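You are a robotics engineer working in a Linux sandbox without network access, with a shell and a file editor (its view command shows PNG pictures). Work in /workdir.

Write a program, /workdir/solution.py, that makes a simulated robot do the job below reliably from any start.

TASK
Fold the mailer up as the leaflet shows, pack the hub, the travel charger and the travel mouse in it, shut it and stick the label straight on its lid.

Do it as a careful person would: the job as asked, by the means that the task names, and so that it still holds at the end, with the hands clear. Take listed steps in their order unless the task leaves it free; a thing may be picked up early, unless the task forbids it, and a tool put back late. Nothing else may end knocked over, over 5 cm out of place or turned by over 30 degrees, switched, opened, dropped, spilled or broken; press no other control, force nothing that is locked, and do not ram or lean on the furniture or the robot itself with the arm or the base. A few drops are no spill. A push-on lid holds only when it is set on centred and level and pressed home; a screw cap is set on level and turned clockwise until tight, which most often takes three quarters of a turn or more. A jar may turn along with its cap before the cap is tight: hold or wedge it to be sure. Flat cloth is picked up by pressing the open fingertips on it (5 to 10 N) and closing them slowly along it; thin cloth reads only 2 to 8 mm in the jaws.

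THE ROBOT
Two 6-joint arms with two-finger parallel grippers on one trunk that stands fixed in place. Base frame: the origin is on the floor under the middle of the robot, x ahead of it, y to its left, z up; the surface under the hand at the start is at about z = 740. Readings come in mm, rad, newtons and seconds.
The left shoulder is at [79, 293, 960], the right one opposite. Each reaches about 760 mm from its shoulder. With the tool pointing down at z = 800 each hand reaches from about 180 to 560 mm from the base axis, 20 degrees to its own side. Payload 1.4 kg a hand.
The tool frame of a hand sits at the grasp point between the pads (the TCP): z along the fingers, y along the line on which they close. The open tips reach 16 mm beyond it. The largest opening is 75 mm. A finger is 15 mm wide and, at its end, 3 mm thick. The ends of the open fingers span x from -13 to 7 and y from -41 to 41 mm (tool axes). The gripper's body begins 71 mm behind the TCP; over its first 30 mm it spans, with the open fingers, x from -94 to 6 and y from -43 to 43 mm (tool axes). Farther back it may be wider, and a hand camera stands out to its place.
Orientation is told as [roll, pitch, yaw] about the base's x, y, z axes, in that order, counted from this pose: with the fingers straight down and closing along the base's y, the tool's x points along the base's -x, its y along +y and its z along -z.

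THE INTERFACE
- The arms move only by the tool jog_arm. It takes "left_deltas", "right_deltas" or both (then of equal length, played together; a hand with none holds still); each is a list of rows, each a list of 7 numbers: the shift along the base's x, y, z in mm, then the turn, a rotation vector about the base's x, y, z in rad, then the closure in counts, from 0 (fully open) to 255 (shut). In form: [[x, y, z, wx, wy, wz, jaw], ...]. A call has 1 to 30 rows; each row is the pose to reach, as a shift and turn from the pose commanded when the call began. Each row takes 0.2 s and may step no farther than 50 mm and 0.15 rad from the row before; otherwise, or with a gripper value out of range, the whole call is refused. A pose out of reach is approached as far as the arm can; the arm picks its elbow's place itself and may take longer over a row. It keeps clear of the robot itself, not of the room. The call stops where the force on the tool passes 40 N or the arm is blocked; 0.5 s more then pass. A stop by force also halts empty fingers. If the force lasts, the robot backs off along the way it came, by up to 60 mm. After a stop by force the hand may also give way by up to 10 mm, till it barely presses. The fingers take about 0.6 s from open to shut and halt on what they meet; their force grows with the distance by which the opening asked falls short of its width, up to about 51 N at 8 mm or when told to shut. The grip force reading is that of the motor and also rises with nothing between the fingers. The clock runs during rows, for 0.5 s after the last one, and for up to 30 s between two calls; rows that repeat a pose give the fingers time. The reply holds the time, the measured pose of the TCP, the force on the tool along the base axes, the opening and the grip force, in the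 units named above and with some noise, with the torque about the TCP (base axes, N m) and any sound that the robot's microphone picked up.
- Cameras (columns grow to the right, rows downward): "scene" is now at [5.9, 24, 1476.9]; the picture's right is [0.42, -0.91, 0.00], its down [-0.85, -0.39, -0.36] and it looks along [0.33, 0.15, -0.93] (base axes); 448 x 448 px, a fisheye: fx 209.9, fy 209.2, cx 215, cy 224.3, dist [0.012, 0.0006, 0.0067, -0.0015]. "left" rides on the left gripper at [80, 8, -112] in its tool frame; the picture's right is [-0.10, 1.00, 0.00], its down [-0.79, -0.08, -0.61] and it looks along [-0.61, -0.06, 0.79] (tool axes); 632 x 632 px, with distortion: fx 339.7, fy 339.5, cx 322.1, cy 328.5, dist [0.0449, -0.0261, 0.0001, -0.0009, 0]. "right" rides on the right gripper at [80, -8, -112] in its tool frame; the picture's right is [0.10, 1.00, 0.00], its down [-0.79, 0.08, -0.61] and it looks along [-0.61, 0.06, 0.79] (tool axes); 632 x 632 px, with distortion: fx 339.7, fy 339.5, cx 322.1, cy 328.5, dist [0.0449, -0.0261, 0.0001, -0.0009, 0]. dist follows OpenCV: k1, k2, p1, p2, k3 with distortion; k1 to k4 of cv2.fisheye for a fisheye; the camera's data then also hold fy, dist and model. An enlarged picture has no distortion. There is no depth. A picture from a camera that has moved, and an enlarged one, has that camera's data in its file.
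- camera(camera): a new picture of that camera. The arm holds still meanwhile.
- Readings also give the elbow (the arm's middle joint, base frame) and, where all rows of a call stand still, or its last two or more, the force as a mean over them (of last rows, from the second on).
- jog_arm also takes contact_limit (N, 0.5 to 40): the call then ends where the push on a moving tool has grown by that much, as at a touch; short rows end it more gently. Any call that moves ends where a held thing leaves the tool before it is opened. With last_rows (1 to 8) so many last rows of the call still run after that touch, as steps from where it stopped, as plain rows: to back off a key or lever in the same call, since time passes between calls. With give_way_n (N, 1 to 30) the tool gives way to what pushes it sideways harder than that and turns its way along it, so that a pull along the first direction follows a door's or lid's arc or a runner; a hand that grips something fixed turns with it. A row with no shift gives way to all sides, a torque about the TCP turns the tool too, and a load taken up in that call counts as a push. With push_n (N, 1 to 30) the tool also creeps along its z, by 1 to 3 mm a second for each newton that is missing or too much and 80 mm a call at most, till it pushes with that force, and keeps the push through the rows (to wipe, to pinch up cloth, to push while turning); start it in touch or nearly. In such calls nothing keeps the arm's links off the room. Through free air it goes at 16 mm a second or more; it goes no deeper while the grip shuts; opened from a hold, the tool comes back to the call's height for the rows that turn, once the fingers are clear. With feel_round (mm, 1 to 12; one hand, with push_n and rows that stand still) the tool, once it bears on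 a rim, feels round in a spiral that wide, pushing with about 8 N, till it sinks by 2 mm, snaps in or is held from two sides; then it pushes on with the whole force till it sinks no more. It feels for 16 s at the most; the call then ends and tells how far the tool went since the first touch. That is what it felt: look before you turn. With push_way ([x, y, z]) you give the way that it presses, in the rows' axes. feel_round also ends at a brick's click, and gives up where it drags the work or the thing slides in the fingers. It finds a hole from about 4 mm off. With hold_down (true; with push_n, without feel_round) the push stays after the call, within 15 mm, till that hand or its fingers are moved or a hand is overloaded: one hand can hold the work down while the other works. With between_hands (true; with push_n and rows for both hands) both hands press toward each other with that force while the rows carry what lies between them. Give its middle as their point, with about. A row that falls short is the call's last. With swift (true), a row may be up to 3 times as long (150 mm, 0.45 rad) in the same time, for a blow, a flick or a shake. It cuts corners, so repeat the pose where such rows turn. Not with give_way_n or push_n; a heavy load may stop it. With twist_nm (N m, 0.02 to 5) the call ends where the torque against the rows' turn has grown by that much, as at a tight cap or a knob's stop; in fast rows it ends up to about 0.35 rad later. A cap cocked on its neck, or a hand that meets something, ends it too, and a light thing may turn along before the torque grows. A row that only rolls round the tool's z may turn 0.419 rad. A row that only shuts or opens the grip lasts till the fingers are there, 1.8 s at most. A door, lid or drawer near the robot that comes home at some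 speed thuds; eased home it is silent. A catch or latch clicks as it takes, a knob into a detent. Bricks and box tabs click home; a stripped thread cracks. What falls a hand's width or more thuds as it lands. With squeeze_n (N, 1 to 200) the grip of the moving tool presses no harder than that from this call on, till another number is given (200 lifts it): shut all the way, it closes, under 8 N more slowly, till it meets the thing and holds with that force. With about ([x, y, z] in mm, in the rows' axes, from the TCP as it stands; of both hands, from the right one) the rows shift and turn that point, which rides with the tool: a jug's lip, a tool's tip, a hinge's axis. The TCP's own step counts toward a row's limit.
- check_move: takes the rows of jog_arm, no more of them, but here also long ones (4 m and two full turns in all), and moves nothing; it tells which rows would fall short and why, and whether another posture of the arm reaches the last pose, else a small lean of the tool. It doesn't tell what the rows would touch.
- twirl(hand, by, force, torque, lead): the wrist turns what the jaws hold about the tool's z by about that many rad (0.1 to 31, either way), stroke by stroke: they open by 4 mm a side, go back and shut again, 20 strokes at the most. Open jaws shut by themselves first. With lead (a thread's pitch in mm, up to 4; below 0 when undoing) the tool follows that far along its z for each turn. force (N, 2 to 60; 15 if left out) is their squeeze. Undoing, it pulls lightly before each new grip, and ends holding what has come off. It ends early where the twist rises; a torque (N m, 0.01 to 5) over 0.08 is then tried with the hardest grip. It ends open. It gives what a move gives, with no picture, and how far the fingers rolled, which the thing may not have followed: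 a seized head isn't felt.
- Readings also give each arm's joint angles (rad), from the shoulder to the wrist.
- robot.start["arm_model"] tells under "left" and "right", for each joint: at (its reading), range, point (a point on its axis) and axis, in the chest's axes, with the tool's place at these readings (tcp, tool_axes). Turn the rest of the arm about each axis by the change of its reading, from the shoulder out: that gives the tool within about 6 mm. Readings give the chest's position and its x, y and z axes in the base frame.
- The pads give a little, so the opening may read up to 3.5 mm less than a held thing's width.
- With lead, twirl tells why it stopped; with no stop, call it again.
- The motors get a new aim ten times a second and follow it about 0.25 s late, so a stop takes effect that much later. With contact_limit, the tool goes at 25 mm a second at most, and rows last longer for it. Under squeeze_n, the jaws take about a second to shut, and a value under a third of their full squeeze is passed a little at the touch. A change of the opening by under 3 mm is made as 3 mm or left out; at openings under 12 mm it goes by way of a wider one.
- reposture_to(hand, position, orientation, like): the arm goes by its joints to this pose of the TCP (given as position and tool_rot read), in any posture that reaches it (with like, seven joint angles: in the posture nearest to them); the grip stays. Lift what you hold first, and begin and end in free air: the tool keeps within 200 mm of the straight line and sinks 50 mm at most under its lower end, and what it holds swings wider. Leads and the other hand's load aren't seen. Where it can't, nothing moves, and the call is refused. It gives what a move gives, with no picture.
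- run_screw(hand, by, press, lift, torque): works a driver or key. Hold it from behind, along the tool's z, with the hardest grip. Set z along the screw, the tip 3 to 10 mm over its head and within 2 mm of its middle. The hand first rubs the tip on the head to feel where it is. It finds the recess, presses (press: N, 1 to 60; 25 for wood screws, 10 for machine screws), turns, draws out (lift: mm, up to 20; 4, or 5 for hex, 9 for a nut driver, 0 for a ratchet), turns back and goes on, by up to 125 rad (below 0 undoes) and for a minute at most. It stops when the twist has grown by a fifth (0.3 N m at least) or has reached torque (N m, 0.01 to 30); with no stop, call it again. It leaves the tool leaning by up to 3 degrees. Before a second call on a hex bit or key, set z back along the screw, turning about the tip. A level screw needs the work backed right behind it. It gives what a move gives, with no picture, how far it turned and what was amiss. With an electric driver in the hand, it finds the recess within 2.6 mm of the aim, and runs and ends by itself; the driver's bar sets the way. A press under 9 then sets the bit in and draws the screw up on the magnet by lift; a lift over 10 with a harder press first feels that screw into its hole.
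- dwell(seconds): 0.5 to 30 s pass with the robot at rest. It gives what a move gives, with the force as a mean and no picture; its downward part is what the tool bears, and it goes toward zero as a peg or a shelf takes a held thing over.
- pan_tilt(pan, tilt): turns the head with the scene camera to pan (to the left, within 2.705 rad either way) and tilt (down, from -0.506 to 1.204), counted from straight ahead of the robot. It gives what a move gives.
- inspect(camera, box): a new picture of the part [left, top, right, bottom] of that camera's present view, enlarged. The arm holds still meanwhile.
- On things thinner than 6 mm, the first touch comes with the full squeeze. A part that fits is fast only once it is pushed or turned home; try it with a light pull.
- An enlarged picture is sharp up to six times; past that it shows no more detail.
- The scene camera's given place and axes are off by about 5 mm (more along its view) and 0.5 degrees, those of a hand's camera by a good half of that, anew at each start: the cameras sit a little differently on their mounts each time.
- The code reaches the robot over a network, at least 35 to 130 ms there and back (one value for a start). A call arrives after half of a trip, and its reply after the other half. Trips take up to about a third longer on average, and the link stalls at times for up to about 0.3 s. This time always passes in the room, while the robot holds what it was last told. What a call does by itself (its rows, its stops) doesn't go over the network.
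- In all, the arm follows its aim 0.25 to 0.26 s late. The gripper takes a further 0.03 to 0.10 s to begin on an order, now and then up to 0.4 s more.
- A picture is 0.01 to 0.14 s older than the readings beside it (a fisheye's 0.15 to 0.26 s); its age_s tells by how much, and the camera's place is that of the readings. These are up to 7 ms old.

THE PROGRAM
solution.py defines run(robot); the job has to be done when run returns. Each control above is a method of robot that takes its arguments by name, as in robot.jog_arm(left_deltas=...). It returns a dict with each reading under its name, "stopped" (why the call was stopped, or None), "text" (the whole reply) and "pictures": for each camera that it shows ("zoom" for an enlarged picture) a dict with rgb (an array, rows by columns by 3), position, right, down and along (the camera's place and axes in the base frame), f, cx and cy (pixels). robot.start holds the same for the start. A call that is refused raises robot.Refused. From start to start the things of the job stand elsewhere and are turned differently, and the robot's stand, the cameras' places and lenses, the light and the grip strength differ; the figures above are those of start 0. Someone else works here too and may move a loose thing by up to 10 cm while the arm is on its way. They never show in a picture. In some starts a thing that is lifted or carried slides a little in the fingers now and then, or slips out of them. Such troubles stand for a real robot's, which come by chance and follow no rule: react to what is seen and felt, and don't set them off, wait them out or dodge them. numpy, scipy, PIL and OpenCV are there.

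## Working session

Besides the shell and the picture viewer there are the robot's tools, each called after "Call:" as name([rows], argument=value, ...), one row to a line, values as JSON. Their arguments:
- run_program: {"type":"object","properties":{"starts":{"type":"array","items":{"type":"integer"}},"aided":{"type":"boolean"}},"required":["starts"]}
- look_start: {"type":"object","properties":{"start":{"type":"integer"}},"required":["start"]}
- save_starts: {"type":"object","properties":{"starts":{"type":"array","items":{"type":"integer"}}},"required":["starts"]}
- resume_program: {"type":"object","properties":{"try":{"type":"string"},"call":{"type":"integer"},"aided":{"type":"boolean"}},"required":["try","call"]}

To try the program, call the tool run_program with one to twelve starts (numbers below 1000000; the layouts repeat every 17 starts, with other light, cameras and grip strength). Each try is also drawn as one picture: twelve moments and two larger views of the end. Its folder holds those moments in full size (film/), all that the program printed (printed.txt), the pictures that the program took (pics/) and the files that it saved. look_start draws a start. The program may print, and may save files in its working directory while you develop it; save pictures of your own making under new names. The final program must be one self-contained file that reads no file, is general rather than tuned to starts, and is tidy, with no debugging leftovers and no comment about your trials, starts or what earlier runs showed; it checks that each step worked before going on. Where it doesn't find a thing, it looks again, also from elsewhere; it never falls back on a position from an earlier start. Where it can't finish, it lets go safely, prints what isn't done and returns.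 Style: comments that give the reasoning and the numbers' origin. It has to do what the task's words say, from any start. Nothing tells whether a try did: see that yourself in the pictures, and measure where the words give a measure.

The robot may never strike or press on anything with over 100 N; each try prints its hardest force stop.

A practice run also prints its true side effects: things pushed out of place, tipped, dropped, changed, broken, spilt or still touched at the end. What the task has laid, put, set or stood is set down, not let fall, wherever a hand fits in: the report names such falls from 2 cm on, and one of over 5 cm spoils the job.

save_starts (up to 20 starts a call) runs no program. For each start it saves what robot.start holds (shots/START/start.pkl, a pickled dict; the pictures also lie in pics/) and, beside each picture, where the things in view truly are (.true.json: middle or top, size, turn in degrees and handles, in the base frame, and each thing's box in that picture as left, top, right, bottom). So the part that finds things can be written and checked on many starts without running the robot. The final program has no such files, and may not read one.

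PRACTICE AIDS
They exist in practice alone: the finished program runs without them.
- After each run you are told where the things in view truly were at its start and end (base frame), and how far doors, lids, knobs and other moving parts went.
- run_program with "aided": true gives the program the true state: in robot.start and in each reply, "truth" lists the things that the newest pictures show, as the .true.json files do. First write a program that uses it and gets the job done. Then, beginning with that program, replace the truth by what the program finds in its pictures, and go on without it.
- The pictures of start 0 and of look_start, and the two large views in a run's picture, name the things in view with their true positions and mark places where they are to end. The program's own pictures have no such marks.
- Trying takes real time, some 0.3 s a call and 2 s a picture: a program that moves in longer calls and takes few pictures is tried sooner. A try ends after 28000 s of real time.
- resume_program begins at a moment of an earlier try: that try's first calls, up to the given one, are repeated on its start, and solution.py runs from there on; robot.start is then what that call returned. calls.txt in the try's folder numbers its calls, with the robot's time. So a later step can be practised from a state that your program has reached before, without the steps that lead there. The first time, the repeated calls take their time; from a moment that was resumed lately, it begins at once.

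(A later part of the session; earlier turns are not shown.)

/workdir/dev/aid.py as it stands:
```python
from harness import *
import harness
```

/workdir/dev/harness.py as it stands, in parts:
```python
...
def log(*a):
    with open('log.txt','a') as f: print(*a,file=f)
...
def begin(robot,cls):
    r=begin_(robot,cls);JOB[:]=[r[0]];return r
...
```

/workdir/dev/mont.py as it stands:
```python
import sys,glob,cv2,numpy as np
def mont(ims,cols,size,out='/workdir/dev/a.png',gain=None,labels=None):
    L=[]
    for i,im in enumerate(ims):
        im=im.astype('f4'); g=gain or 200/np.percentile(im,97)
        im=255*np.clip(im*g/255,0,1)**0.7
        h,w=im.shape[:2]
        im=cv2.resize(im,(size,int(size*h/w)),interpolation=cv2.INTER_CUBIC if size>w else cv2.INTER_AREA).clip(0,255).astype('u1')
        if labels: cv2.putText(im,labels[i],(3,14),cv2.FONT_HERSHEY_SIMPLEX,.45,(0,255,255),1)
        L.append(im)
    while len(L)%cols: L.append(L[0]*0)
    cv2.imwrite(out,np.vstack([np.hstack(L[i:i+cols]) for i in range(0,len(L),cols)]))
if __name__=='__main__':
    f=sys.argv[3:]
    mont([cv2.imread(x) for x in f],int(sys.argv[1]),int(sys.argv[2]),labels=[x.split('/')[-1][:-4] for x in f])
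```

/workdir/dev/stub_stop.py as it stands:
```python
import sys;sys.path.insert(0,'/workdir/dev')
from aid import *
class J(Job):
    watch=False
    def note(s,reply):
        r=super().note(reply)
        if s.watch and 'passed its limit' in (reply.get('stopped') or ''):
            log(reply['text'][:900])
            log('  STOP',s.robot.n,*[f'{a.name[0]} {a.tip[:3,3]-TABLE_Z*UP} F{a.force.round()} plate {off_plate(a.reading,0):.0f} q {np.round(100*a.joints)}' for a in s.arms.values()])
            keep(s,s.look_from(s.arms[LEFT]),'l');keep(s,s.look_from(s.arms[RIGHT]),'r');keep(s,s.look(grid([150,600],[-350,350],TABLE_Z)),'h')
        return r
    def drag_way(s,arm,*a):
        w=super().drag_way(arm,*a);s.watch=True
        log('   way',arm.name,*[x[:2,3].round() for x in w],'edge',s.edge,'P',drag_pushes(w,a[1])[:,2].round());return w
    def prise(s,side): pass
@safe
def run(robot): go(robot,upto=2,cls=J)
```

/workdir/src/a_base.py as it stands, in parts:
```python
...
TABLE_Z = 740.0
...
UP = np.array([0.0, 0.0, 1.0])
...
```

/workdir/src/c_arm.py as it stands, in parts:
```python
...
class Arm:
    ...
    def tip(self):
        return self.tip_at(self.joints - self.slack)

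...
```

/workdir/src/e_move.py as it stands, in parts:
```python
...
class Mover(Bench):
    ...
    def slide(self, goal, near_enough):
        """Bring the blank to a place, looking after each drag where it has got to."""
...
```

Call:
run_program(starts=[197,20002], aided=true)

```text
start 197: the program ran to its end; ended at 92 s after 61 calls; force stops 0; side effects: none; picture: runs/134_start197/film.png
truly, at the start (base frame, mm): mailer middle [463.0, -139.0, 741.0], turned 34.0 degrees; hub middle [600.0, 290.0, 748.0], turned -77.0 degrees; mailer inside top [461.0, -135.0, 743.0], turned 34.0 degrees; travel charger middle [447.0, -354.0, 751.0], turned 97.0 degrees; travel mouse middle [408.0, 263.0, 752.0], turned 101.0 degrees; label middle [676.0, -366.0, 815.0], turned -73.0 degrees; mailer tuck flap middle [324.0, 67.0, 741.0], turned to -0.0 degrees (shut 90.0, open 0.0); mailer lid middle [369.0, 1.0, 741.0], turned to -0.0 degrees (shut 90.0, open 0.0); mailer left back ear middle [313.0, -139.0, 741.0], turned to 0.0 degrees (shut 90.0, open 0.0); mailer left wall top middle [327.0, -230.0, 741.0], turned to -0.0 degrees (shut 90.0, open 0.0); mailer left outer wall middle [354.0, -213.0, 741.0], turned to -0.0 degrees (shut 90.0, open 0.0); mailer left inner wall middle [301.0, -248.0, 741.0], turned to 0.0 degrees (shut 90.0, open 0.0); mailer right lid wing middle [462.0, 65.0, 741.0], turned to 0.0 degrees (shut 90.0, open 0.0); mailer left lid wing middle [275.0, -61.0, 741.0], turned to 0.0 degrees (shut 90.0, open 0.0); mailer back wall middle [416.0, -68.0, 741.0], turned to -0.0 degrees (shut 90.0, open 0.0); mailer left front ear middle [406.0, -278.0, 741.0], turned to -0.0 degrees (shut 90.0, open 0.0)
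truly, at the end (base frame, mm): mailer middle [463.0, -139.0, 741.0], turned 34.0 degrees; hub middle [600.0, 290.0, 748.0], turned -77.0 degrees; mailer inside top [461.0, -135.0, 743.0], turned 34.0 degrees; travel charger middle [447.0, -354.0, 751.0], turned 97.0 degrees; travel mouse middle [408.0, 263.0, 752.0], turned 101.0 degrees; label middle [676.0, -366.0, 815.0], turned -73.0 degrees; orange clip caddy middle [390.0, 350.0, 759.0], turned -84.0 degrees; mailer left inner wall middle [301.0, -248.0, 741.0], turned to 0.0 degrees (shut 90.0, open 0.0); mailer left wall top middle [327.0, -230.0, 741.0], turned to -0.0 degrees (shut 90.0, open 0.0); mailer left front ear middle [406.0, -278.0, 741.0], turned to -0.0 degrees (shut 90.0, open 0.0); mailer left outer wall middle [354.0, -213.0, 741.0], turned to -0.0 degrees (shut 90.0, open 0.0); mailer left back ear middle [313.0, -139.0, 741.0], turned to 0.0 degrees (shut 90.0, open 0.0); mailer front wall middle [510.0, -209.0, 741.0], turned to 0.0 degrees (shut 90.0, open 0.0)
truly, parts that move: mailer tuck flap turns from 90 (shut) to 0 (open) degrees: -0 at the start, -0 to -0 on the way, -0 at the end; mailer lid turns from 90 (shut) to 0 (open) degrees: -0 at the start, -0 to -0 on the way, -0 at the end; mailer left back ear turns from 90 (shut) to 0 (open) degrees: 0 at the start, 0 to 0 on the way, 0 at the end; mailer left wall top turns from 90 (shut) to 0 (open) degrees: -0 at the start, -0 to -0 on the way, -0 at the end; mailer left outer wall turns from 90 (shut) to 0 (open) degrees: -0 at the start, -0 to -0 on the way, -0 at the end; mailer left inner wall turns from 90 (shut) to 0 (open) degrees: 0 at the start, 0 to 0 on the way, 0 at the end; mailer right lid wing turns from 90 (shut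) to 0 (open) degrees: 0 at the start, 0 to 0 on the way, 0 at the end; mailer left lid wing turns from 90 (shut) to 0 (open) degrees: 0 at the start, 0 to 0 on the way, 0 at the end

start 20002: the program ran to its end; ended at 90 s after 59 calls; force stops 0; side effects: none; picture: runs/134_start20002/film.png
truly, at the start (base frame, mm): mailer middle [463.0, -139.0, 741.0], turned 34.0 degrees; hub middle [600.0, 290.0, 748.0], turned -77.0 degrees; mailer inside top [461.0, -135.0, 743.0], turned 34.0 degrees; travel charger middle [447.0, -354.0, 751.0], turned 97.0 degrees; travel mouse middle [408.0, 263.0, 752.0], turned 101.0 degrees; label middle [676.0, -366.0, 815.0], turned -73.0 degrees; mailer tuck flap middle [324.0, 67.0, 741.0], turned to -0.0 degrees (shut 90.0, open 0.0); mailer lid middle [369.0, 1.0, 741.0], turned to -0.0 degrees (shut 90.0, open 0.0); mailer left lid wing middle [275.0, -61.0, 741.0], turned to 0.0 degrees (shut 90.0, open 0.0); mailer right lid wing middle [462.0, 65.0, 741.0], turned to 0.0 degrees (shut 90.0, open 0.0); mailer back wall middle [416.0, -68.0, 741.0], turned to -0.0 degrees (shut 90.0, open 0.0); mailer left back ear middle [313.0, -139.0, 741.0], turned to 0.0 degrees (shut 90.0, open 0.0); mailer right back ear middle [520.0, 0.0, 741.0], turned to 0.0 degrees (shut 90.0, open 0.0); mailer left front ear middle [406.0, -278.0, 741.0], turned to -0.0 degrees (shut 90.0, open 0.0); mailer left inner wall middle [301.0, -248.0, 741.0], turned to 0.0 degrees (shut 90.0, open 0.0); mailer left outer wall middle [354.0, -213.0, 741.0], turned to -0.0 degrees (shut 90.0, open 0.0)
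truly, at the end (base frame, mm): mailer middle [463.0, -139.0, 741.0], turned 34.0 degrees; hub middle [600.0, 290.0, 748.0], turned -77.0 degrees; mailer inside top [461.0, -135.0, 743.0], turned 34.0 degrees; travel charger middle [447.0, -354.0, 751.0], turned 97.0 degrees; travel mouse middle [408.0, 263.0, 752.0], turned 101.0 degrees; label middle [676.0, -366.0, 815.0], turned -73.0 degrees; orange clip caddy middle [390.0, 350.0, 759.0], turned -84.0 degrees; mailer left inner wall middle [301.0, -248.0, 741.0], turned to 0.0 degrees (shut 90.0, open 0.0); mailer left wall top middle [327.0, -230.0, 741.0], turned to -0.0 degrees (shut 90.0, open 0.0); mailer left front ear middle [406.0, -278.0, 741.0], turned to -0.0 degrees (shut 90.0, open 0.0); mailer left outer wall middle [354.0, -213.0, 741.0], turned to -0.0 degrees (shut 90.0, open 0.0); mailer left back ear middle [313.0, -139.0, 741.0], turned to 0.0 degrees (shut 90.0, open 0.0); mailer front wall middle [510.0, -209.0, 741.0], turned to 0.0 degrees (shut 90.0, open 0.0)
truly, parts that move: mailer tuck flap turns from 90 (shut) to 0 (open) degrees: -0 at the start, -0 to -0 on the way, -0 at the end; mailer lid turns from 90 (shut) to 0 (open) degrees: -0 at the start, -0 to -0 on the way, -0 at the end; mailer left lid wing turns from 90 (shut) to 0 (open) degrees: 0 at the start, 0 to 0 on the way, 0 at the end; mailer right lid wing turns from 90 (shut) to 0 (open) degrees: 0 at the start, 0 to 0 on the way, 0 at the end; mailer back wall turns from 90 (shut) to 0 (open) degrees: -0 at the start, -0 to -0 on the way, -0 at the end; mailer left back ear turns from 90 (shut) to 0 (open) degrees: 0 at the start, 0 to 0 on the way, 0 at the end; mailer right back ear turns from 90 (shut) to 0 (open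) degrees: 0 at the start, 0 to 0 on the way, 0 at the end; mailer left front ear turns from 90 (shut) to 0 (open) degrees: -0 at the start, -0 to -0 on the way, -0 at the end
```

```bash
cd /workdir && cp solution.py dev/stub_stop.py; cp old/solution_ctx20a.py solution.py; for d in runs/134_*; do echo == $d; sed -n '/--- 2/,$p' $d/log.txt | grep -E 'way|STOP|#|dragged|tight|elbow|moment' | sed 's/  */ /g; s/\. / /g; s/\.\]/]/g' | cut -c1-210; ls $d/snaps | grep -E '_[lrh].png' | tr '\n' ' '; done
```

```text
== runs/134_start197
0060_exc_l.png 0061_exc_r.png == runs/134_start20002
0058_exc_l.png 0059_exc_r.png 
```

```bash
cd /workdir && grep -hE 'EXC|CHECK' runs/134_start197/log.txt | cut -c1-200; sed -i '/def prise/d' dev/stub_stop.py; cp dev/stub_stop.py solution.py
```

```text
CHECKPOINT finding the things 134_start197 58
EXC ValueError('min() iterable argument is empty') [('sol', 17), ('har', 149), ('e_m', 132), ('i_j', 60), ('i_j', 40), ('e_m', 193), ('e_m', 169)]
```

Call:
resume_program(try="134_start197", call=58, aided=true)

```text
start 197: the program ran to its end; ended at 366 s after 220 calls; force stops 1, the hardest at 41 N; side effects: none; picture: runs/135_start197/film.png
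truly, at the start (base frame, mm): mailer middle [463.0, -139.0, 741.0], turned 34.0 degrees; hub middle [600.0, 290.0, 748.0], turned -77.0 degrees; mailer inside top [461.0, -135.0, 743.0], turned 34.0 degrees; travel charger middle [447.0, -354.0, 751.0], turned 97.0 degrees; travel mouse middle [408.0, 263.0, 752.0], turned 101.0 degrees; label middle [676.0, -366.0, 815.0], turned -73.0 degrees; mailer tuck flap middle [324.0, 67.0, 741.0], turned to -0.0 degrees (shut 90.0, open 0.0); mailer lid middle [369.0, 1.0, 741.0], turned to -0.0 degrees (shut 90.0, open 0.0); mailer left back ear middle [313.0, -139.0, 741.0], turned to 0.0 degrees (shut 90.0, open 0.0); mailer left wall top middle [327.0, -230.0, 741.0], turned to -0.0 degrees (shut 90.0, open 0.0); mailer left outer wall middle [354.0, -213.0, 741.0], turned to -0.0 degrees (shut 90.0, open 0.0); mailer left inner wall middle [301.0, -248.0, 741.0], turned to 0.0 degrees (shut 90.0, open 0.0); mailer right lid wing middle [462.0, 65.0, 741.0], turned to 0.0 degrees (shut 90.0, open 0.0); mailer left lid wing middle [275.0, -61.0, 741.0], turned to 0.0 degrees (shut 90.0, open 0.0); mailer back wall middle [416.0, -68.0, 741.0], turned to -0.0 degrees (shut 90.0, open 0.0); mailer left front ear middle [406.0, -278.0, 741.0], turned to -0.0 degrees (shut 90.0, open 0.0)
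truly, at the end (base frame, mm): mailer middle [338.0, -10.0, 758.0], turned -88.0 degrees; hub middle [584.0, 285.0, 748.0], turned 38.0 degrees; mailer inside top [342.0, -10.0, 758.0], turned -88.0 degrees; travel charger middle [447.0, -354.0, 751.0], turned 97.0 degrees; travel mouse middle [529.0, 391.0, 752.0], turned 141.0 degrees; label middle [676.0, -366.0, 815.0], turned -73.0 degrees; orange clip caddy middle [390.0, 350.0, 759.0], turned -84.0 degrees; mailer right inner wall middle [344.0, -205.0, 758.0], turned to 0.1 degrees (shut 90.0, open 0.0); mailer left inner wall middle [332.0, 185.0, 758.0], turned to 0.1 degrees (shut 90.0, open 0.0); mailer right front ear middle [261.0, -137.0, 782.0], turned to 0.0 degrees (shut 90.0, open 0.0); mailer right wall top middle [343.0, -174.0, 758.0], turned to -0.1 degrees (shut 90.0, open 0.0); mailer left wall top middle [333.0, 154.0, 758.0], turned to -0.1 degrees (shut 90.0, open 0.0); mailer left front ear middle [254.0, 112.0, 782.0], turned to 0.1 degrees (shut 90.0, open 0.0); mailer right outer wall middle [342.0, -142.0, 758.0], turned to 0.0 degrees (shut 90.0, open 0.0); mailer left outer wall middle [334.0, 122.0, 758.0], turned to 0.0 degrees (shut 90.0, open 0.0); mailer right back ear middle [423.0, -132.0, 742.0], turned to 0.0 degrees (shut 90.0, open 0.0)
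truly, parts that move: mailer tuck flap turns from 90 (shut) to 0 (open) degrees: -0 at the start, -0 to -0 on the way, 0 at the end; mailer lid turns from 90 (shut) to 0 (open) degrees: -0 at the start, -1 to 10.8 on the way, 0.4 at the end; mailer left back ear turns from 90 (shut) to 0 (open) degrees: 0 at the start, 0 to 0.1 on the way, 0.1 at the end; mailer left wall top turns from 90 (shut) to 0 (open) degrees: -0 at the start, -0.2 to -0 on the way, -0.1 at the end; mailer left outer wall turns from 90 (shut) to 0 (open) degrees: -0 at the start, -0 to -0 on the way, 0 at the end; mailer left inner wall turns from 90 (shut) to 0 (open) degrees: 0 at the start, 0 to 0.2 on the way, 0.1 at the end; mailer right lid wing turns from 90 (shut) to 0 (open) degrees: 0 at the start, 0 to 0.1 on the way, 0.1 at the end; mailer left lid wing turns from 90 (shut) to 0 (open) degrees: 0 at the start, 0 to 0.1 on the way, 0 at the end
```

```bash
cd /workdir && cp old/solution_ctx20a.py solution.py; for d in runs/135_*; do echo == $d; grep CHECK $d/log.txt; sed -n '/--- 2/,$p' $d/log.txt | grep -E 'way|STOP|#|dragged|tight|elbow|moment|EXC' | sed 's/  */ /g; s/\. / /g; s/\.\]/]/g' | cut -c1-210; ls $d/snaps | grep -E '_[lrh].png' | tr '\n' ' '; done
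```

```text
== runs/135_start197
CHECKPOINT making room 135_start197 175
CHECKPOINT opening the blank 135_start197 278
 way left [367 91] [388 104] [410 114] [433 121] [456 124] [478 124] edge 299.0 P [-11 -11 -11 -10 -9 -8]
 way right [ 484 -235] [ 464 -233] [ 444 -229] [ 423 -224] [ 403 -217] [ 384 -210] edge 299.0 P [-11 -9 -8 -8 -8 -8]
[192] dragged [ 426.1 -127.3 98.4] [337.5 -10 0 ]
 way left [327 103] [354 121] [382 135] [410 144] [439 148] [466 147] edge 299.0 P [-11 -11 -12 -13 -11 -9]
 way right [ 567 -190] [ 547 -202] [ 525 -212] [ 501 -221] [ 476 -227] [ 448 -231] edge 299.0 P [-13 -13 -13 -12 -10 -8]
[207] dragged [ 396.3 -101 64.6] [337.5 -10 0 ]
 way left [444 145] [468 146] [491 143] [512 137] [531 127] [547 113] edge 299.0 P [-11 -9 -8 -8 -8 -8]
 way right [ 560 -205] [ 535 -215] [ 508 -223] [ 480 -228] [ 449 -231] [ 417 -232] edge 299.0 P [-13 -13 -13 -10 -8 -8]
 # 216 stopped in row 1 (left hand): the force on the tool passed its limit at 41 N (the readings are from after the stop); the commanded pose is now the measured one
left_moment: [0.04, 0.07, -0.08]
left_elbow: [264.1, 207.0, 1128.0]
right_moment: [-0.02, -0.01, 0.0]
right_elbow: [256.8, -251.0, 1150.9]
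 STOP 216 l [489.9 141.5 1.6] F[ 1 -2 10] plate 212 q [ 43 88 145 61 164 -39] r [ 466 -228.3 1.5] F[-2 -1 5] plate 197 q [ 25 76 169 51 159 -53]
[231] dragged [371.8 -65.9 30.5] [337.5 -10 0 ]
 way left [466 122] [481 121] [494 118] [505 113] [514 106] [521 98] edge 299.0 P [-8 -8 -8 -8 -8 -8]
 way right [ 501 -211] [ 475 -212] [ 447 -210] [ 418 -207] [ 388 -201] [ 358 -193] edge 299.0 P [-13 -11 -8 -8 -8 -8]
[245] dragged [345 -26.5 3.6] [337.5 -10 0 ]
 way left [363 158] [364 162] [365 166] [366 169] [367 173] [368 177] edge 299.0 P [-8 -8 -8 -8 -8 -8]
 way right [ 389 -211] [ 384 -207] [ 379 -204] [ 375 -200] [ 370 -197] [ 365 -193] edge 299.0 P [-10 -10 -10 -10 -10 -10]
[257] dragged [337.8 -11.9 0.4] [337.5 -10 0 ]
0217_l.png 0218_r.png 0219_h.png 
```

```bash
cd /workdir && S=runs/135_start197/snaps; python dev/mont.py 3 440 $S/0219_h.png $S/0217_l.png $S/0218_r.png; cat > solution.py <<'EOF'
import sys;sys.path.insert(0,'/workdir/dev')
from aid import *
class J(Job):
    n=0
    def play(s,plans,**k):
        if s.n==3 and all(p[0][1][2]<-5 for p in plans.values()) and len(plans)==2:
            L=max(map(len,plans.values()));h=''
            for i in range(0,L,2):
                h+=super().play({a:p[i:i+2] or p[-1:] for a,p in plans.items()},**k)
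                log('     ',s.robot.n,*[f'{a.name[0]} {(a.tip[:3,3]-TABLE_Z*UP).round()} off {(a.tip-a.aim)[:2,3].round()} F{a.force.round()}' for a in s.arms.values()],[len(p) for p in plans.values()])
            return h
        return super().play(plans,**k)
    def drag(s,*a):
        s.n+=1
        if s.n>3: raise KeyError
        super().drag(*a)
@safe
def run(robot):
    j,_=begin(robot,J)
    j.slide(j.stations.opening,[6,12,3])
EOF
```

```text
(no output)
```

View /workdir/dev/a.png

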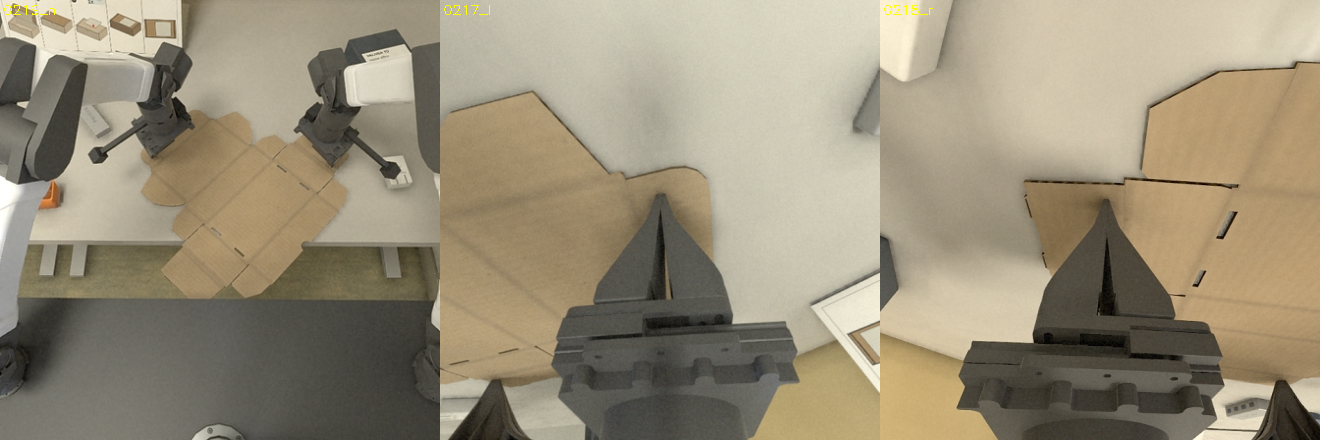

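Call:
resume_program(try="135_start197", call=175, aided=true)

```text
start 197: the program ran to its end; ended at 287 s after 58 calls; force stops 2, the hardest at 43 N; side effects: none; picture: runs/136_start197/film.png
truly, at the start (base frame, mm): mailer middle [463.0, -139.0, 741.0], turned 34.0 degrees; hub middle [600.0, 290.0, 748.0], turned -77.0 degrees; mailer inside top [461.0, -135.0, 743.0], turned 34.0 degrees; travel charger middle [447.0, -354.0, 751.0], turned 97.0 degrees; travel mouse middle [408.0, 263.0, 752.0], turned 101.0 degrees; label middle [676.0, -366.0, 815.0], turned -73.0 degrees; mailer tuck flap middle [324.0, 67.0, 741.0], turned to -0.0 degrees (shut 90.0, open 0.0); mailer lid middle [369.0, 1.0, 741.0], turned to -0.0 degrees (shut 90.0, open 0.0); mailer left back ear middle [313.0, -139.0, 741.0], turned to 0.0 degrees (shut 90.0, open 0.0); mailer left wall top middle [327.0, -230.0, 741.0], turned to -0.0 degrees (shut 90.0, open 0.0); mailer left outer wall middle [354.0, -213.0, 741.0], turned to -0.0 degrees (shut 90.0, open 0.0); mailer left inner wall middle [301.0, -248.0, 741.0], turned to 0.0 degrees (shut 90.0, open 0.0); mailer right lid wing middle [462.0, 65.0, 741.0], turned to 0.0 degrees (shut 90.0, open 0.0); mailer left lid wing middle [275.0, -61.0, 741.0], turned to 0.0 degrees (shut 90.0, open 0.0); mailer back wall middle [416.0, -68.0, 741.0], turned to -0.0 degrees (shut 90.0, open 0.0); mailer left front ear middle [406.0, -278.0, 741.0], turned to -0.0 degrees (shut 90.0, open 0.0)
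truly, at the end (base frame, mm): mailer middle [367.0, -78.0, 742.0], turned -44.0 degrees; hub middle [584.0, 285.0, 748.0], turned 38.0 degrees; mailer inside top [370.0, -75.0, 743.0], turned -44.0 degrees; travel charger middle [447.0, -354.0, 751.0], turned 97.0 degrees; travel mouse middle [529.0, 391.0, 752.0], turned 141.0 degrees; label middle [676.0, -366.0, 815.0], turned -73.0 degrees; orange clip caddy middle [390.0, 350.0, 759.0], turned -84.0 degrees; mailer right front ear middle [399.0, -225.0, 742.0], turned to 0.0 degrees (shut 90.0, open 0.0); mailer front wall middle [308.0, -139.0, 742.0], turned to -0.0 degrees (shut 90.0, open 0.0); mailer right wall top middle [485.0, -192.0, 742.0], turned to -0.0 degrees (shut 90.0, open 0.0); mailer right inner wall middle [507.0, -214.0, 742.0], turned to -0.0 degrees (shut 90.0, open 0.0); mailer right outer wall middle [462.0, -170.0, 742.0], turned to 0.0 degrees (shut 90.0, open 0.0); mailer left lid wing middle [405.0, 122.0, 742.0], turned to 0.0 degrees (shut 90.0, open 0.0)
truly, parts that move: mailer tuck flap turns from 90 (shut) to 0 (open) degrees: -0 at the start, -0 to -0 on the way, 0 at the end; mailer lid turns from 90 (shut) to 0 (open) degrees: -0 at the start, -0 to 0.1 on the way, -0 at the end; mailer left back ear turns from 90 (shut) to 0 (open) degrees: 0 at the start, 0 to 0 on the way, 0 at the end; mailer left wall top turns from 90 (shut) to 0 (open) degrees: -0 at the start, -0 to -0 on the way, -0 at the end; mailer left outer wall turns from 90 (shut) to 0 (open) degrees: -0 at the start, -0.3 to -0 on the way, -0.2 at the end; mailer left inner wall turns from 90 (shut) to 0 (open) degrees: 0 at the start, 0 to 0 on the way, -0 at the end; mailer right lid wing turns from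 90 (shut) to 0 (open) degrees: 0 at the start, 0 to 0 on the way, 0 at the end; mailer left lid wing turns from 90 (shut) to 0 (open) degrees: 0 at the start, 0 to 0 on the way, 0 at the end
```

```bash
cd /workdir && cp solution.py dev/stub_steps.py; cp old/solution_ctx20a.py solution.py; grep -E '^    |#|dragged' runs/136_start197/log.txt | sed 's/  */ /g; s/\. / /g; s/\.\]/]/g' | cut -c1-170
```

```text
[193] dragged [ 424.7 -127.1 99.6] [337.5 -10 0 ]
[208] dragged [ 392.7 -104.7 73 ] [337.5 -10 0 ]
 216 l [403 147 -0] off [-21 -3] F[-3 -4 17] r [ 489 -223 -2] off [23 3] F[ 5 2 15] [12, 13]
 217 l [414 151 -0] off [-33 0] F[-7 -2 16] r [ 474 -222 -2] off [39 2] F[ 9 0 17] [12, 13]
 218 l [427 155 -0] off [-41 4] F[-8 -0 17] r [ 450 -221 -2] off [37 1] F[ 9 -1 16] [12, 13]
 219 l [443 155 -1] off [-55 12] F[-12 1 22] r [ 428 -221 -1] off [36 -2] F[ 6 1 16] [12, 13]
 220 l [458 154 -1] off [-68 24] F[-11 1 33] r [ 406 -217 -1] off [36 -3] F[ 7 -1 16] [12, 13]
 # 221 stopped in row 2 (left hand): the force on the tool passed its limit at 43 N (the readings are from after the stop); the commanded pose is now the measured one
 # 224 stopped in row 3 (left hand): the force on the tool passed its limit at 42 N (the readings are from after the stop); the commanded pose is now the measured one
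[230] dragged [368.5 -79.8 45.4] [337.5 -10 0 ]
```

```bash
cd /workdir && cmp old/solution_ctx20a.py solution.py && echo same && wc -l solution.py src/*.py && cat src/e_move.py
```

```text
same
  2511 solution.py
   176 src/a_base.py
    79 src/b_card.py
   305 src/c_arm.py
   128 src/d_blank.py
   196 src/d_sight.py
   238 src/e_bench.py
   319 src/e_move.py
   246 src/e_pack.py
   400 src/f_fold.py
   182 src/g_shut.py
   176 src/h_label.py
   116 src/i_job.py
  5072 total


# ---------------------------------------------------------------- moving the mailer about

MIDDLE = np.array([[45.0, 0.0]])    # of the smallest circle round the flat blank
# Where a fingertip may press to drag the blank; the first 16 stay low when its back crease is bent.
DRAG_POINTS = np.array([(x, side * y) for x, y in [
    (30, 185), (-30, 185), (30, 130), (-30, 130), (-85, 122), (-85, 40), (0, 60), (85, 122), (180, 110), (245, 55),
    (170, 30)] for side in SIDES])
# What the mailer is dragged by: points, their height, the hands' twists off the line from their shoulders, their least
# lean and hardest push. On the shut box the hands are near each other, so they lean apart, or the wrists would meet.
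Handle = namedtuple("Handle", "points top twists lean push")
FLAT_BLANK = Handle(DRAG_POINTS, CARD, (30, 65), 0, 13)
BENT_BLANK = Handle(DRAG_POINTS[:16], CARD, (30, 65), 0, 13)
SHUT_BOX = Handle(np.array([(0, 80), (0, -80)]), LID_Z, (-35,), 15, 10)
# Lines along a hand's edges, in its own frame: x from and to, y with shut fingers, z, and the share
# of the opening that adds to y. Fingers first, then their rail, the motors and the camera.
HAND_POINTS = np.array([(x, side * y, z, side * share) for side in SIDES for x0, x1, y, z, share in [
    (-5, 6, 3, 0, 0.5), (-30, 6, 10, -26, 0.5), (-52, 6, 19, -47, 0.5), (-93, 6, 24, -66, 0.5),
    (-93, 6, 24, -82, 0.5), (-82, -3, 43, -82, 0), (-82, -3, 43, -102, 0), (-82, -3, 15, -102, 0),
    (-92, -14, 24, -135, 0), (-78, -10, 28, -168, 0), (-78, -10, 28, -200, 0), (-78, -10, 28, -235, 0),
    (72, 102, 20, -124, 0), (72, 102, 20, -154, 0)] for x in np.linspace(x0, x1, 2 + (x1 - x0) // 25)])
WALLS_SHAPE = np.array(rectangle(-65, 75, -223, 223), float)    # what the mailer covers with two walls up
BOX_SHAPE = np.array(rectangle(-60, 85, -140, 140), float)      # and with all four
USUAL_PLACE = np.array([355.0, -10.0, 0.0])     # of the mailer: both hands have the most play round it
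OVERHANG = 18.0                     # of the floor at the table's edge, to tip the blank; it would fall at 110
COLUMN = 84.0                       # the radius of the robot's column, which the overhanging blank may meet
NEAREST = COLUMN + FLOOR_X + WALL + 6       # of the flat blank
STATIONS = np.mgrid[325:426:10, -150:131:10, -25:11:5].reshape(3, -1).T.astype(float)    # what both can reach
# A place for a step, with its cost and the points through which the hands then pass.
Choice = namedtuple("Choice", "cost place points")


def hand_points(tip, opening):
    return carry(tip, HAND_POINTS[:, :3] + opening * np.outer(HAND_POINTS[:, 3], [0, 1, 0]))


def off_plate(tcp, opening):
    """How far a hand keeps from the plate that carries the arms. The robot judges that by the pose it reads."""
    x, _, z = hand_points(tcp @ TIP, opening).T
    return np.max([x - 158, z - 855, 790 - z], 0).min()


def distances(taken):
    """For each cell of the map how far it is from the cells taken; negative within them."""
    outside, inside = (cv2.distanceTransform(np.uint8(part), cv2.DIST_L2, 5) for part in (taken == 0, taken > 0))
    return CELL * np.minimum(outside - inside, 500)


def hindrance(arm, target, opening, heights):
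    """How many points of a hand would meet something at a pose; infinite if the arm can't take it."""
    joints, points = arm.posture(target), hand_points(target, opening)
    if joints is None or arm.leeway(joints) < 0.04 or off_plate(arm.chain(joints)[0], opening) < 12:
        return np.inf
    return np.sum(points[:, 2] - TABLE_Z < heights[cells(points)] - 1)


def drag_pushes(way, handle):
    """The force of a fingertip at each pose of the way along which it drags the mailer."""
    onward = unit(np.gradient([at[:3, 3] for at in way], axis=0))
    # A fingertip that goes ahead of its wrist digs in by itself. One that trails it has to press harder,
    # as the joints' friction may take up 7 N.
    trails = [direction @ at[:3, :3] @ WRIST for direction, at in zip(onward, way)]
    onward[0] = 0                       # from then on the table's friction takes 3 N at least
    return 3 * onward - np.outer(np.interp(trails, [-20, 20], [8, handle.push]), UP)


class Mover(Bench):
    """Moving the hands round the mailer, choosing places for it and dragging it there."""

    def in_room(self, vectors):
        """Shifts or forces that are given along the mailer's axes, along the robot's."""
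        return np.asarray(vectors, float) @ self.box[:3, :3].T

    def spot(self, place, axes, point=(0, 0, 0)):
        """The pose of a hand that has a point of its own at a place; place and axes in the mailer's frame."""
        return self.box @ pose(np.asarray(place, float) - axes @ point, axes)

    def lag(self, arm):
        """What a hand lacks to its aim, in the mailer's frame."""
        return (arm.aim - arm.tip)[:3, 3] @ self.box[:3, :3]

    def travel(self, targets):
        """Swing hands {arm: (pose, opening)} through the air to poses that are high over the table."""
        self.rise(*targets)
        postures = {arm: arm.posture(target) for arm, (target, _) in targets.items()}
        if any(joints is None for joints in postures.values()):
            raise Stuck("a place is out of reach")
        self.play({arm: arm.swing(joints, targets[arm][1]) for arm, joints in postures.items()})

    def stand_by(self, *arms):
        """Beside the mailer the hands hide little of it, and can turn any way."""
        self.travel({arm: (self.beside(arm), arm.opening) for arm in arms})

    def beside(self, arm):
        return pose([max(self.place[0] - 45, 300), self.place[1] + arm.side * 210, TABLE_Z + 110],
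                    mirrored(arm.side, 0, 25, 90))

    def hop(self, targets, height=70.0):
        """Bring hands {arm: (pose, opening)} to poses by way of a height over the table."""
        plans = {}
        for arm, (target, opening) in targets.items():
            ends = [pose([0, 0, max(0, TABLE_Z + height - end[2, 3])]) @ end for end in (arm.aim, target)]
            plans[arm] = arm.along([*ends, target], 180, opening=[arm.opening, opening, opening])
        self.play(plans)
        self.settle(*targets)

    def hold(self, arm, place, axes, force=22.0, height=70.0):
        """Pin the card to the table under the shut fingers, so that friction holds it against half that force."""
        target = self.spot([*place, CARD], axes)
        self.hop({arm: (pose(20 * UP) @ target, 0)}, height)
        self.move(arm, [target, target], 40, [(0, 0, 0), -force * UP])

    def unhold(self, *arms):
        self.play({arm: arm.along([arm.tip, pose(30 * UP) @ arm.tip], 80) for arm in arms})

    def withdraw(self):
        """Let go of whatever the hands touch, draw them out the way that their fingers point, and park them."""
        for arm in self.arms.values():
            with suppress(Stuck):
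                if arm.laden:           # goods are set down first
                    self.move(arm, [pose((TABLE_Z + 4 - arm.tip[2, 3]) * UP) @ arm.tip], 25, contact_limit=8)
            with suppress(Stuck):
                self.move(arm, [arm.tip] * 3, opening=min(arm.gap + 14, FULL_OPENING), squeeze_n=200)
                self.move(arm, [arm.aim @ pose([0, 0, -50])])
        self.park(*self.arms.values())

    def insist(self, step, tries=4):
        """Do a step; where it goes wrong, let go, see how the mailer lies, and begin it again."""
        for _ in range(tries - 1):
            try:
                return step()
            except Stuck as trouble:
                print(f"Trying again, as {trouble}.")
                trace(self, "trouble", trouble, *self.arms.values())
            with suppress(Stuck):
                self.withdraw()
                if self.ground is not None:
                    self.locate()
        return step()

    def rehearse(self, step, place):
        """Go through step(job) in the mind, with the mailer at a place.

        Returns a cost for coming near a joint's limit or the robot's plate, the points that the
        hands pass, and the moments {side: (joints, push, opening)} of the whole step."""
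        twin, moves, moments = copy.copy(self), [], []
        twin.place, twin.arms = np.array(place), {side: copy.copy(arm) for side, arm in self.arms.items()}
        for arm in twin.arms.values():
            arm.give = 0.0              # that is kept for when the mailer lies a little off the place

        def play(plans, **_):
            for i in range(max(len(plan) for plan in plans.values())):
                for arm in (arm for arm in plans if i < len(plans[arm])):
                    moves.append((arm, *plans[arm][i]))
                    arm.joints, arm.push, arm.opening = plans[arm][i]
                    arm.goal = arm.joints
                moments.append({side: (arm.goal, arm.push, arm.opening) for side, arm in twin.arms.items()})
            return "heard: click, click"
        twin.play = play
        twin.settle = twin.rest = twin.survey = twin.expect = twin.sight = lambda *_: True
        twin.slip = lambda *_: None
        try:
            twin.stand_by(*twin.arms.values())
            del moves[:], moments[:-1]
            step(twin)
        except Stuck:
            return np.inf, None, None
        leeway = min(arm.leeway(joints) for arm, joints, _, _ in moves)
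        plate = min(off_plate(arm.asked(joints, push), opening) for arm, joints, push, opening in moves)
        points = np.concatenate([hand_points(arm.tip_at(joints), opening) for arm, joints, _, opening in moves])
        return 3000 * max(0, 0.05 - leeway) + 3 * max(0, 14 - plate) ** 2, points, moments

    def clashes(self, moments):
        """In how many of the moments the robot would hold one arm off the other. Only it knows that, so it is asked."""
        steps = [{arm: (pose([0, -4 * side, 0]) @ arm.asked(*moment[side][:2]), moment[side][2])    # 8 mm to spare
                  for side, arm in self.arms.items()} for moment in moments[::2]]
        close, count = [step for step in steps if apart(*(to for to, _ in step.values()))[0] < 260], 0
        for i in range(0, len(close), 20):
            rows = {arm.name + "_deltas": [arm.row(*step[arm]) for step in steps[:1] + close[i:i + 20]]
                    for arm in self.arms.values()}
            short = re.search(r"row ([\d, ]+)\(.*other arm", self.robot.check_move(**rows)["text"])
            count += 2 * len(short[1].split(",")) if short else 0
        return count

    def station(self, step, shape, before, places=STATIONS):
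        """Choose where the mailer, which covers a shape, is to lie for a step."""
        # Costs count as mm off the usual place. Having to move the mailer at all counts 50.
        cost = np.linalg.norm((places - USUAL_PLACE) * [1.5, 1, 3], axis=1)
        cost += 50 * np.any(places != before, 1)
        cost += 1e4 * (placed(places, PANELS["floor"][3])[..., 0].min(1) < self.edge - OVERHANG - 1)
        for first in places[np.argsort(cost)]:
            if (points := self.rehearse(step, first)[1]) is not None:
                break
        else:
            return Choice(np.inf, before, None)
        # The hands take the same room round the mailer wherever it lies. They are to keep 14 mm off other things.
        points = np.unique(6 * np.round(carry(invert(on_table(*first)), points) / 6), axis=0)
        points = np.r_[points, edge_points(shape, 25)[0]]
        for height in (LOW, TALL):
            room, low = distances(self.heights >= height), points[points[:, 2] < height]
            cost += [12 * max(0, 14 - room[cells(placed(place, low))].min()) for place in places]
        best, guess = Choice(np.inf, before, None), np.zeros(len(places))
        for _ in range(200):
            i = np.argmin(cost + guess)
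            if cost[i] + guess[i] >= best.cost:
                break
            lack, points, moments = self.rehearse(step, places[i])
            if cost[i] + lack < best.cost and (count := self.clashes(moments)):
                lack += 100 + 15 * count
            best = min(best, Choice(cost[i] + lack, places[i], points), key=lambda choice: choice.cost)
            # Places near a poor one are likely to be poor too.
            guess = np.maximum(guess, min(lack, 200) * np.exp(-np.sum(((places - places[i]) / [15, 25, 8]) ** 2, 1)))
            guess[i] = np.inf
        return best

    def expect(self, worked, trouble):
        if not worked:
            raise Stuck(trouble)

    def route(self, start, goal):
        """Places, one drag apart, by which the flat blank gets to a goal without touching what has to stay."""
        room, turned = distances(self.heights), shift(start, goal)[2]
        rim = edge_points(OUTLINE, 40)[0][:, :2] - MIDDLE
        ends = placed([start, goal], MIDDLE)[:, 0]
        # A way leads by one stop, and the blank turns before it, at it or after it.
        stops = grid(np.arange(self.edge + 130, 500, 20), np.arange(-200, 201, 20), 0).reshape(-1, 3)[:, :2]
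        ways = [np.c_[[ends[0], stop, stop, ends[1]], start[2] + turned * np.array([0, *shares, 1])]
                for stop in [ends[1], *stops] for shares in ((1, 1), (0.5, 0.5), (0, 0), (0, 1), (0.25, 0.75))]

        def cost(way):
            points = placed(np.linspace(way[:-1], way[1:], 10), rim)
            gaps = np.minimum(room[cells(points)], np.linalg.norm(points, axis=-1) - COLUMN).min(-1)
            lengths = np.linalg.norm(np.diff(way, axis=0) * [1, 1, 3], axis=1)
            return lengths @ (1 + np.mean(np.maximum(0, 25 - gaps) ** 2, 0) / 40) + 30 * np.count_nonzero(lengths > 1)
        way, places = min(ways, key=cost), []
        for a, b in zip(way, way[1:]):
            count = int(np.ceil(max(abs(b - a) / [200, 200, 40]) - 0.02))
            places += [np.r_[placed(a + (b - a) * (i + 1) / count, -MIDDLE)[0], a[2] + (b - a)[2] * (i + 1) / count]
                       for i in range(count)]
        return places

    def meets_body(self, arm, way):
        """Whether the robot would hold an arm off its body on a way, or past its end, where a lagging hand is sent."""
        joints, rows, onward = arm.posture(way[0]), [], unit((way[-1] - way[0])[:3, 3])
        for target in way + [pose(far * onward) @ way[-1] for far in (8, 16)]:
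            joints = arm.solve(target, joints)[0]
            rows.append(arm.row(arm.asked(joints, -8 * UP), 0))
        return "robot's body" in self.robot.check_move(**{arm.name + "_deltas": rows})["text"]

    def drag_way(self, arm, tracks, handle, other):
        """The poses of a hand along the track farthest out on its side that it can follow, clear of the other's way."""
        heights, tight = self.heights_but(), []
        for track in sorted(tracks, key=lambda track: -min(arm.side * track[:, 1])):
            out = track - arm.points[0, :2]
            # Beyond 400 mm from its shoulder a hand has to lean outward; nearer, that would fold the arm up.
            leans = np.interp(np.linalg.norm(out, axis=1), [380, 620], [handle.lean, 45])
            for twist in handle.twists if track[:, 0].min() > self.edge + 12 else ():
                # Leant fingers stand on a corner, 6 mm from their middle.
                way = [pose([*point, TABLE_Z + handle.top + 6 * sin(lean)],
                            hand(bearing(out[3]) - arm.side * twist, lean, bearing(out[3])))
                       for point, lean in zip(track, leans)]
                tried = [way[0], way[3], way[5], pose(100 * UP) @ way[0], pose(30 * UP) @ way[5]]
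                if (all(cdist(hand_points(a, 0), hand_points(b, 0)).min() > 35 for a, b in zip(way, other))
                        and not any(hindrance(arm, at, 0, heights) for at in tried)):
                    if not self.meets_body(arm, way):
                        return way
                    trace(self, "note", "tight", arm.name, track[0], track[5], twist)
                    tight.append(way)
        self.expect(tight, "the mailer is out of reach")
        return tight[0]

    def catch_up(self, ends):
        """Make up what the two soft arms lag behind the places {arm: place} to which they drag the mailer."""
        for _ in range(6):
            lags = np.array([(end - arm.tip[:3, 3]) * [1, 1, 0] for arm, end in ends.items()])
            # Card doesn't stretch, so the part with which the hands would only strain against each other is left out.
            line = unit(np.subtract(*ends.values()) * [1, 1, 0])
            lags -= np.outer((lags - lags.mean(0)) @ line, line)
            most = np.linalg.norm(lags, axis=1).max()
            # One row of 14 mm at a time, so that it ends as soon as the robot holds a hand off its body.
            steps = zip(ends, lags * 14 / max(most, 14))
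            if most < 3 or "out of reach" in self.play(
                    {arm: arm.along([pose(step) @ arm.aim], 80, arm.push) for arm, step in steps}):
                return

    def drag(self, goal, handle):
        """Drag the mailer to a place under two fingertips, which press on two of the handle's points."""
        tracks = placed(np.linspace(self.place, self.place + shift(self.place, goal), 6), handle.points)
        # A fingertip creeps over the card by 2 mm and a seventh of its way, so it starts that much behind.
        tracks += (tracks - tracks.mean(0)) * (0.14 + 2 / (np.linalg.norm(tracks[5] - tracks[0], axis=1)[:, None] + 1))
        ways, way = {}, []
        for arm in self.arms.values():
            ways[arm] = way = self.drag_way(arm, tracks.swapaxes(0, 1), handle, way)
        self.travel({arm: (pose(100 * UP) @ way[0], 0) for arm, way in ways.items()})
        self.hop({arm: (pose(25 * UP) @ way[0], 0) for arm, way in ways.items()})
        pushes = {arm: drag_pushes(way, handle) for arm, way in ways.items()}
        self.play({arm: arm.along(way[:1] * 2, 50, [(0, 0, 0), pushes[arm][0]]) for arm, way in ways.items()})
        # The push is right only at the height where the card stopped the finger.
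        slips = {arm: arm.tip[:3, 3] - way[0][:3, 3] for arm, way in ways.items()}
        ways = {arm: pose(slips[arm] * UP) @ way for arm, way in ways.items()}
        with suppress(Stuck):           # a drag that ends early is seen by the caller's look
            self.play({arm: arm.along(way[1:], 80, pushes[arm][1:]) for arm, way in ways.items()})
            self.catch_up({arm: way[-1][:3, 3] + slips[arm] for arm, way in ways.items()})
        self.unhold(*ways)
        self.place = np.array(goal, float)
        self.park(*ways)

    def slide(self, goal, near_enough):
        """Bring the blank to a place, looking after each drag where it has got to."""
        places = self.route(self.place, goal)
        for _ in range(len(places) + 6):
            if len(places) <= 1 and np.all(abs(shift(self.place, goal)) < near_enough):
                return
            self.drag(places.pop(0) if places else goal, BENT_BLANK if self.folds else FLAT_BLANK)
            if self.locate() > 40:
                places = self.route(self.place, goal)
            trace(self, "dragged", self.place, goal)
        raise Stuck("the blank doesn't slide to its place")
```

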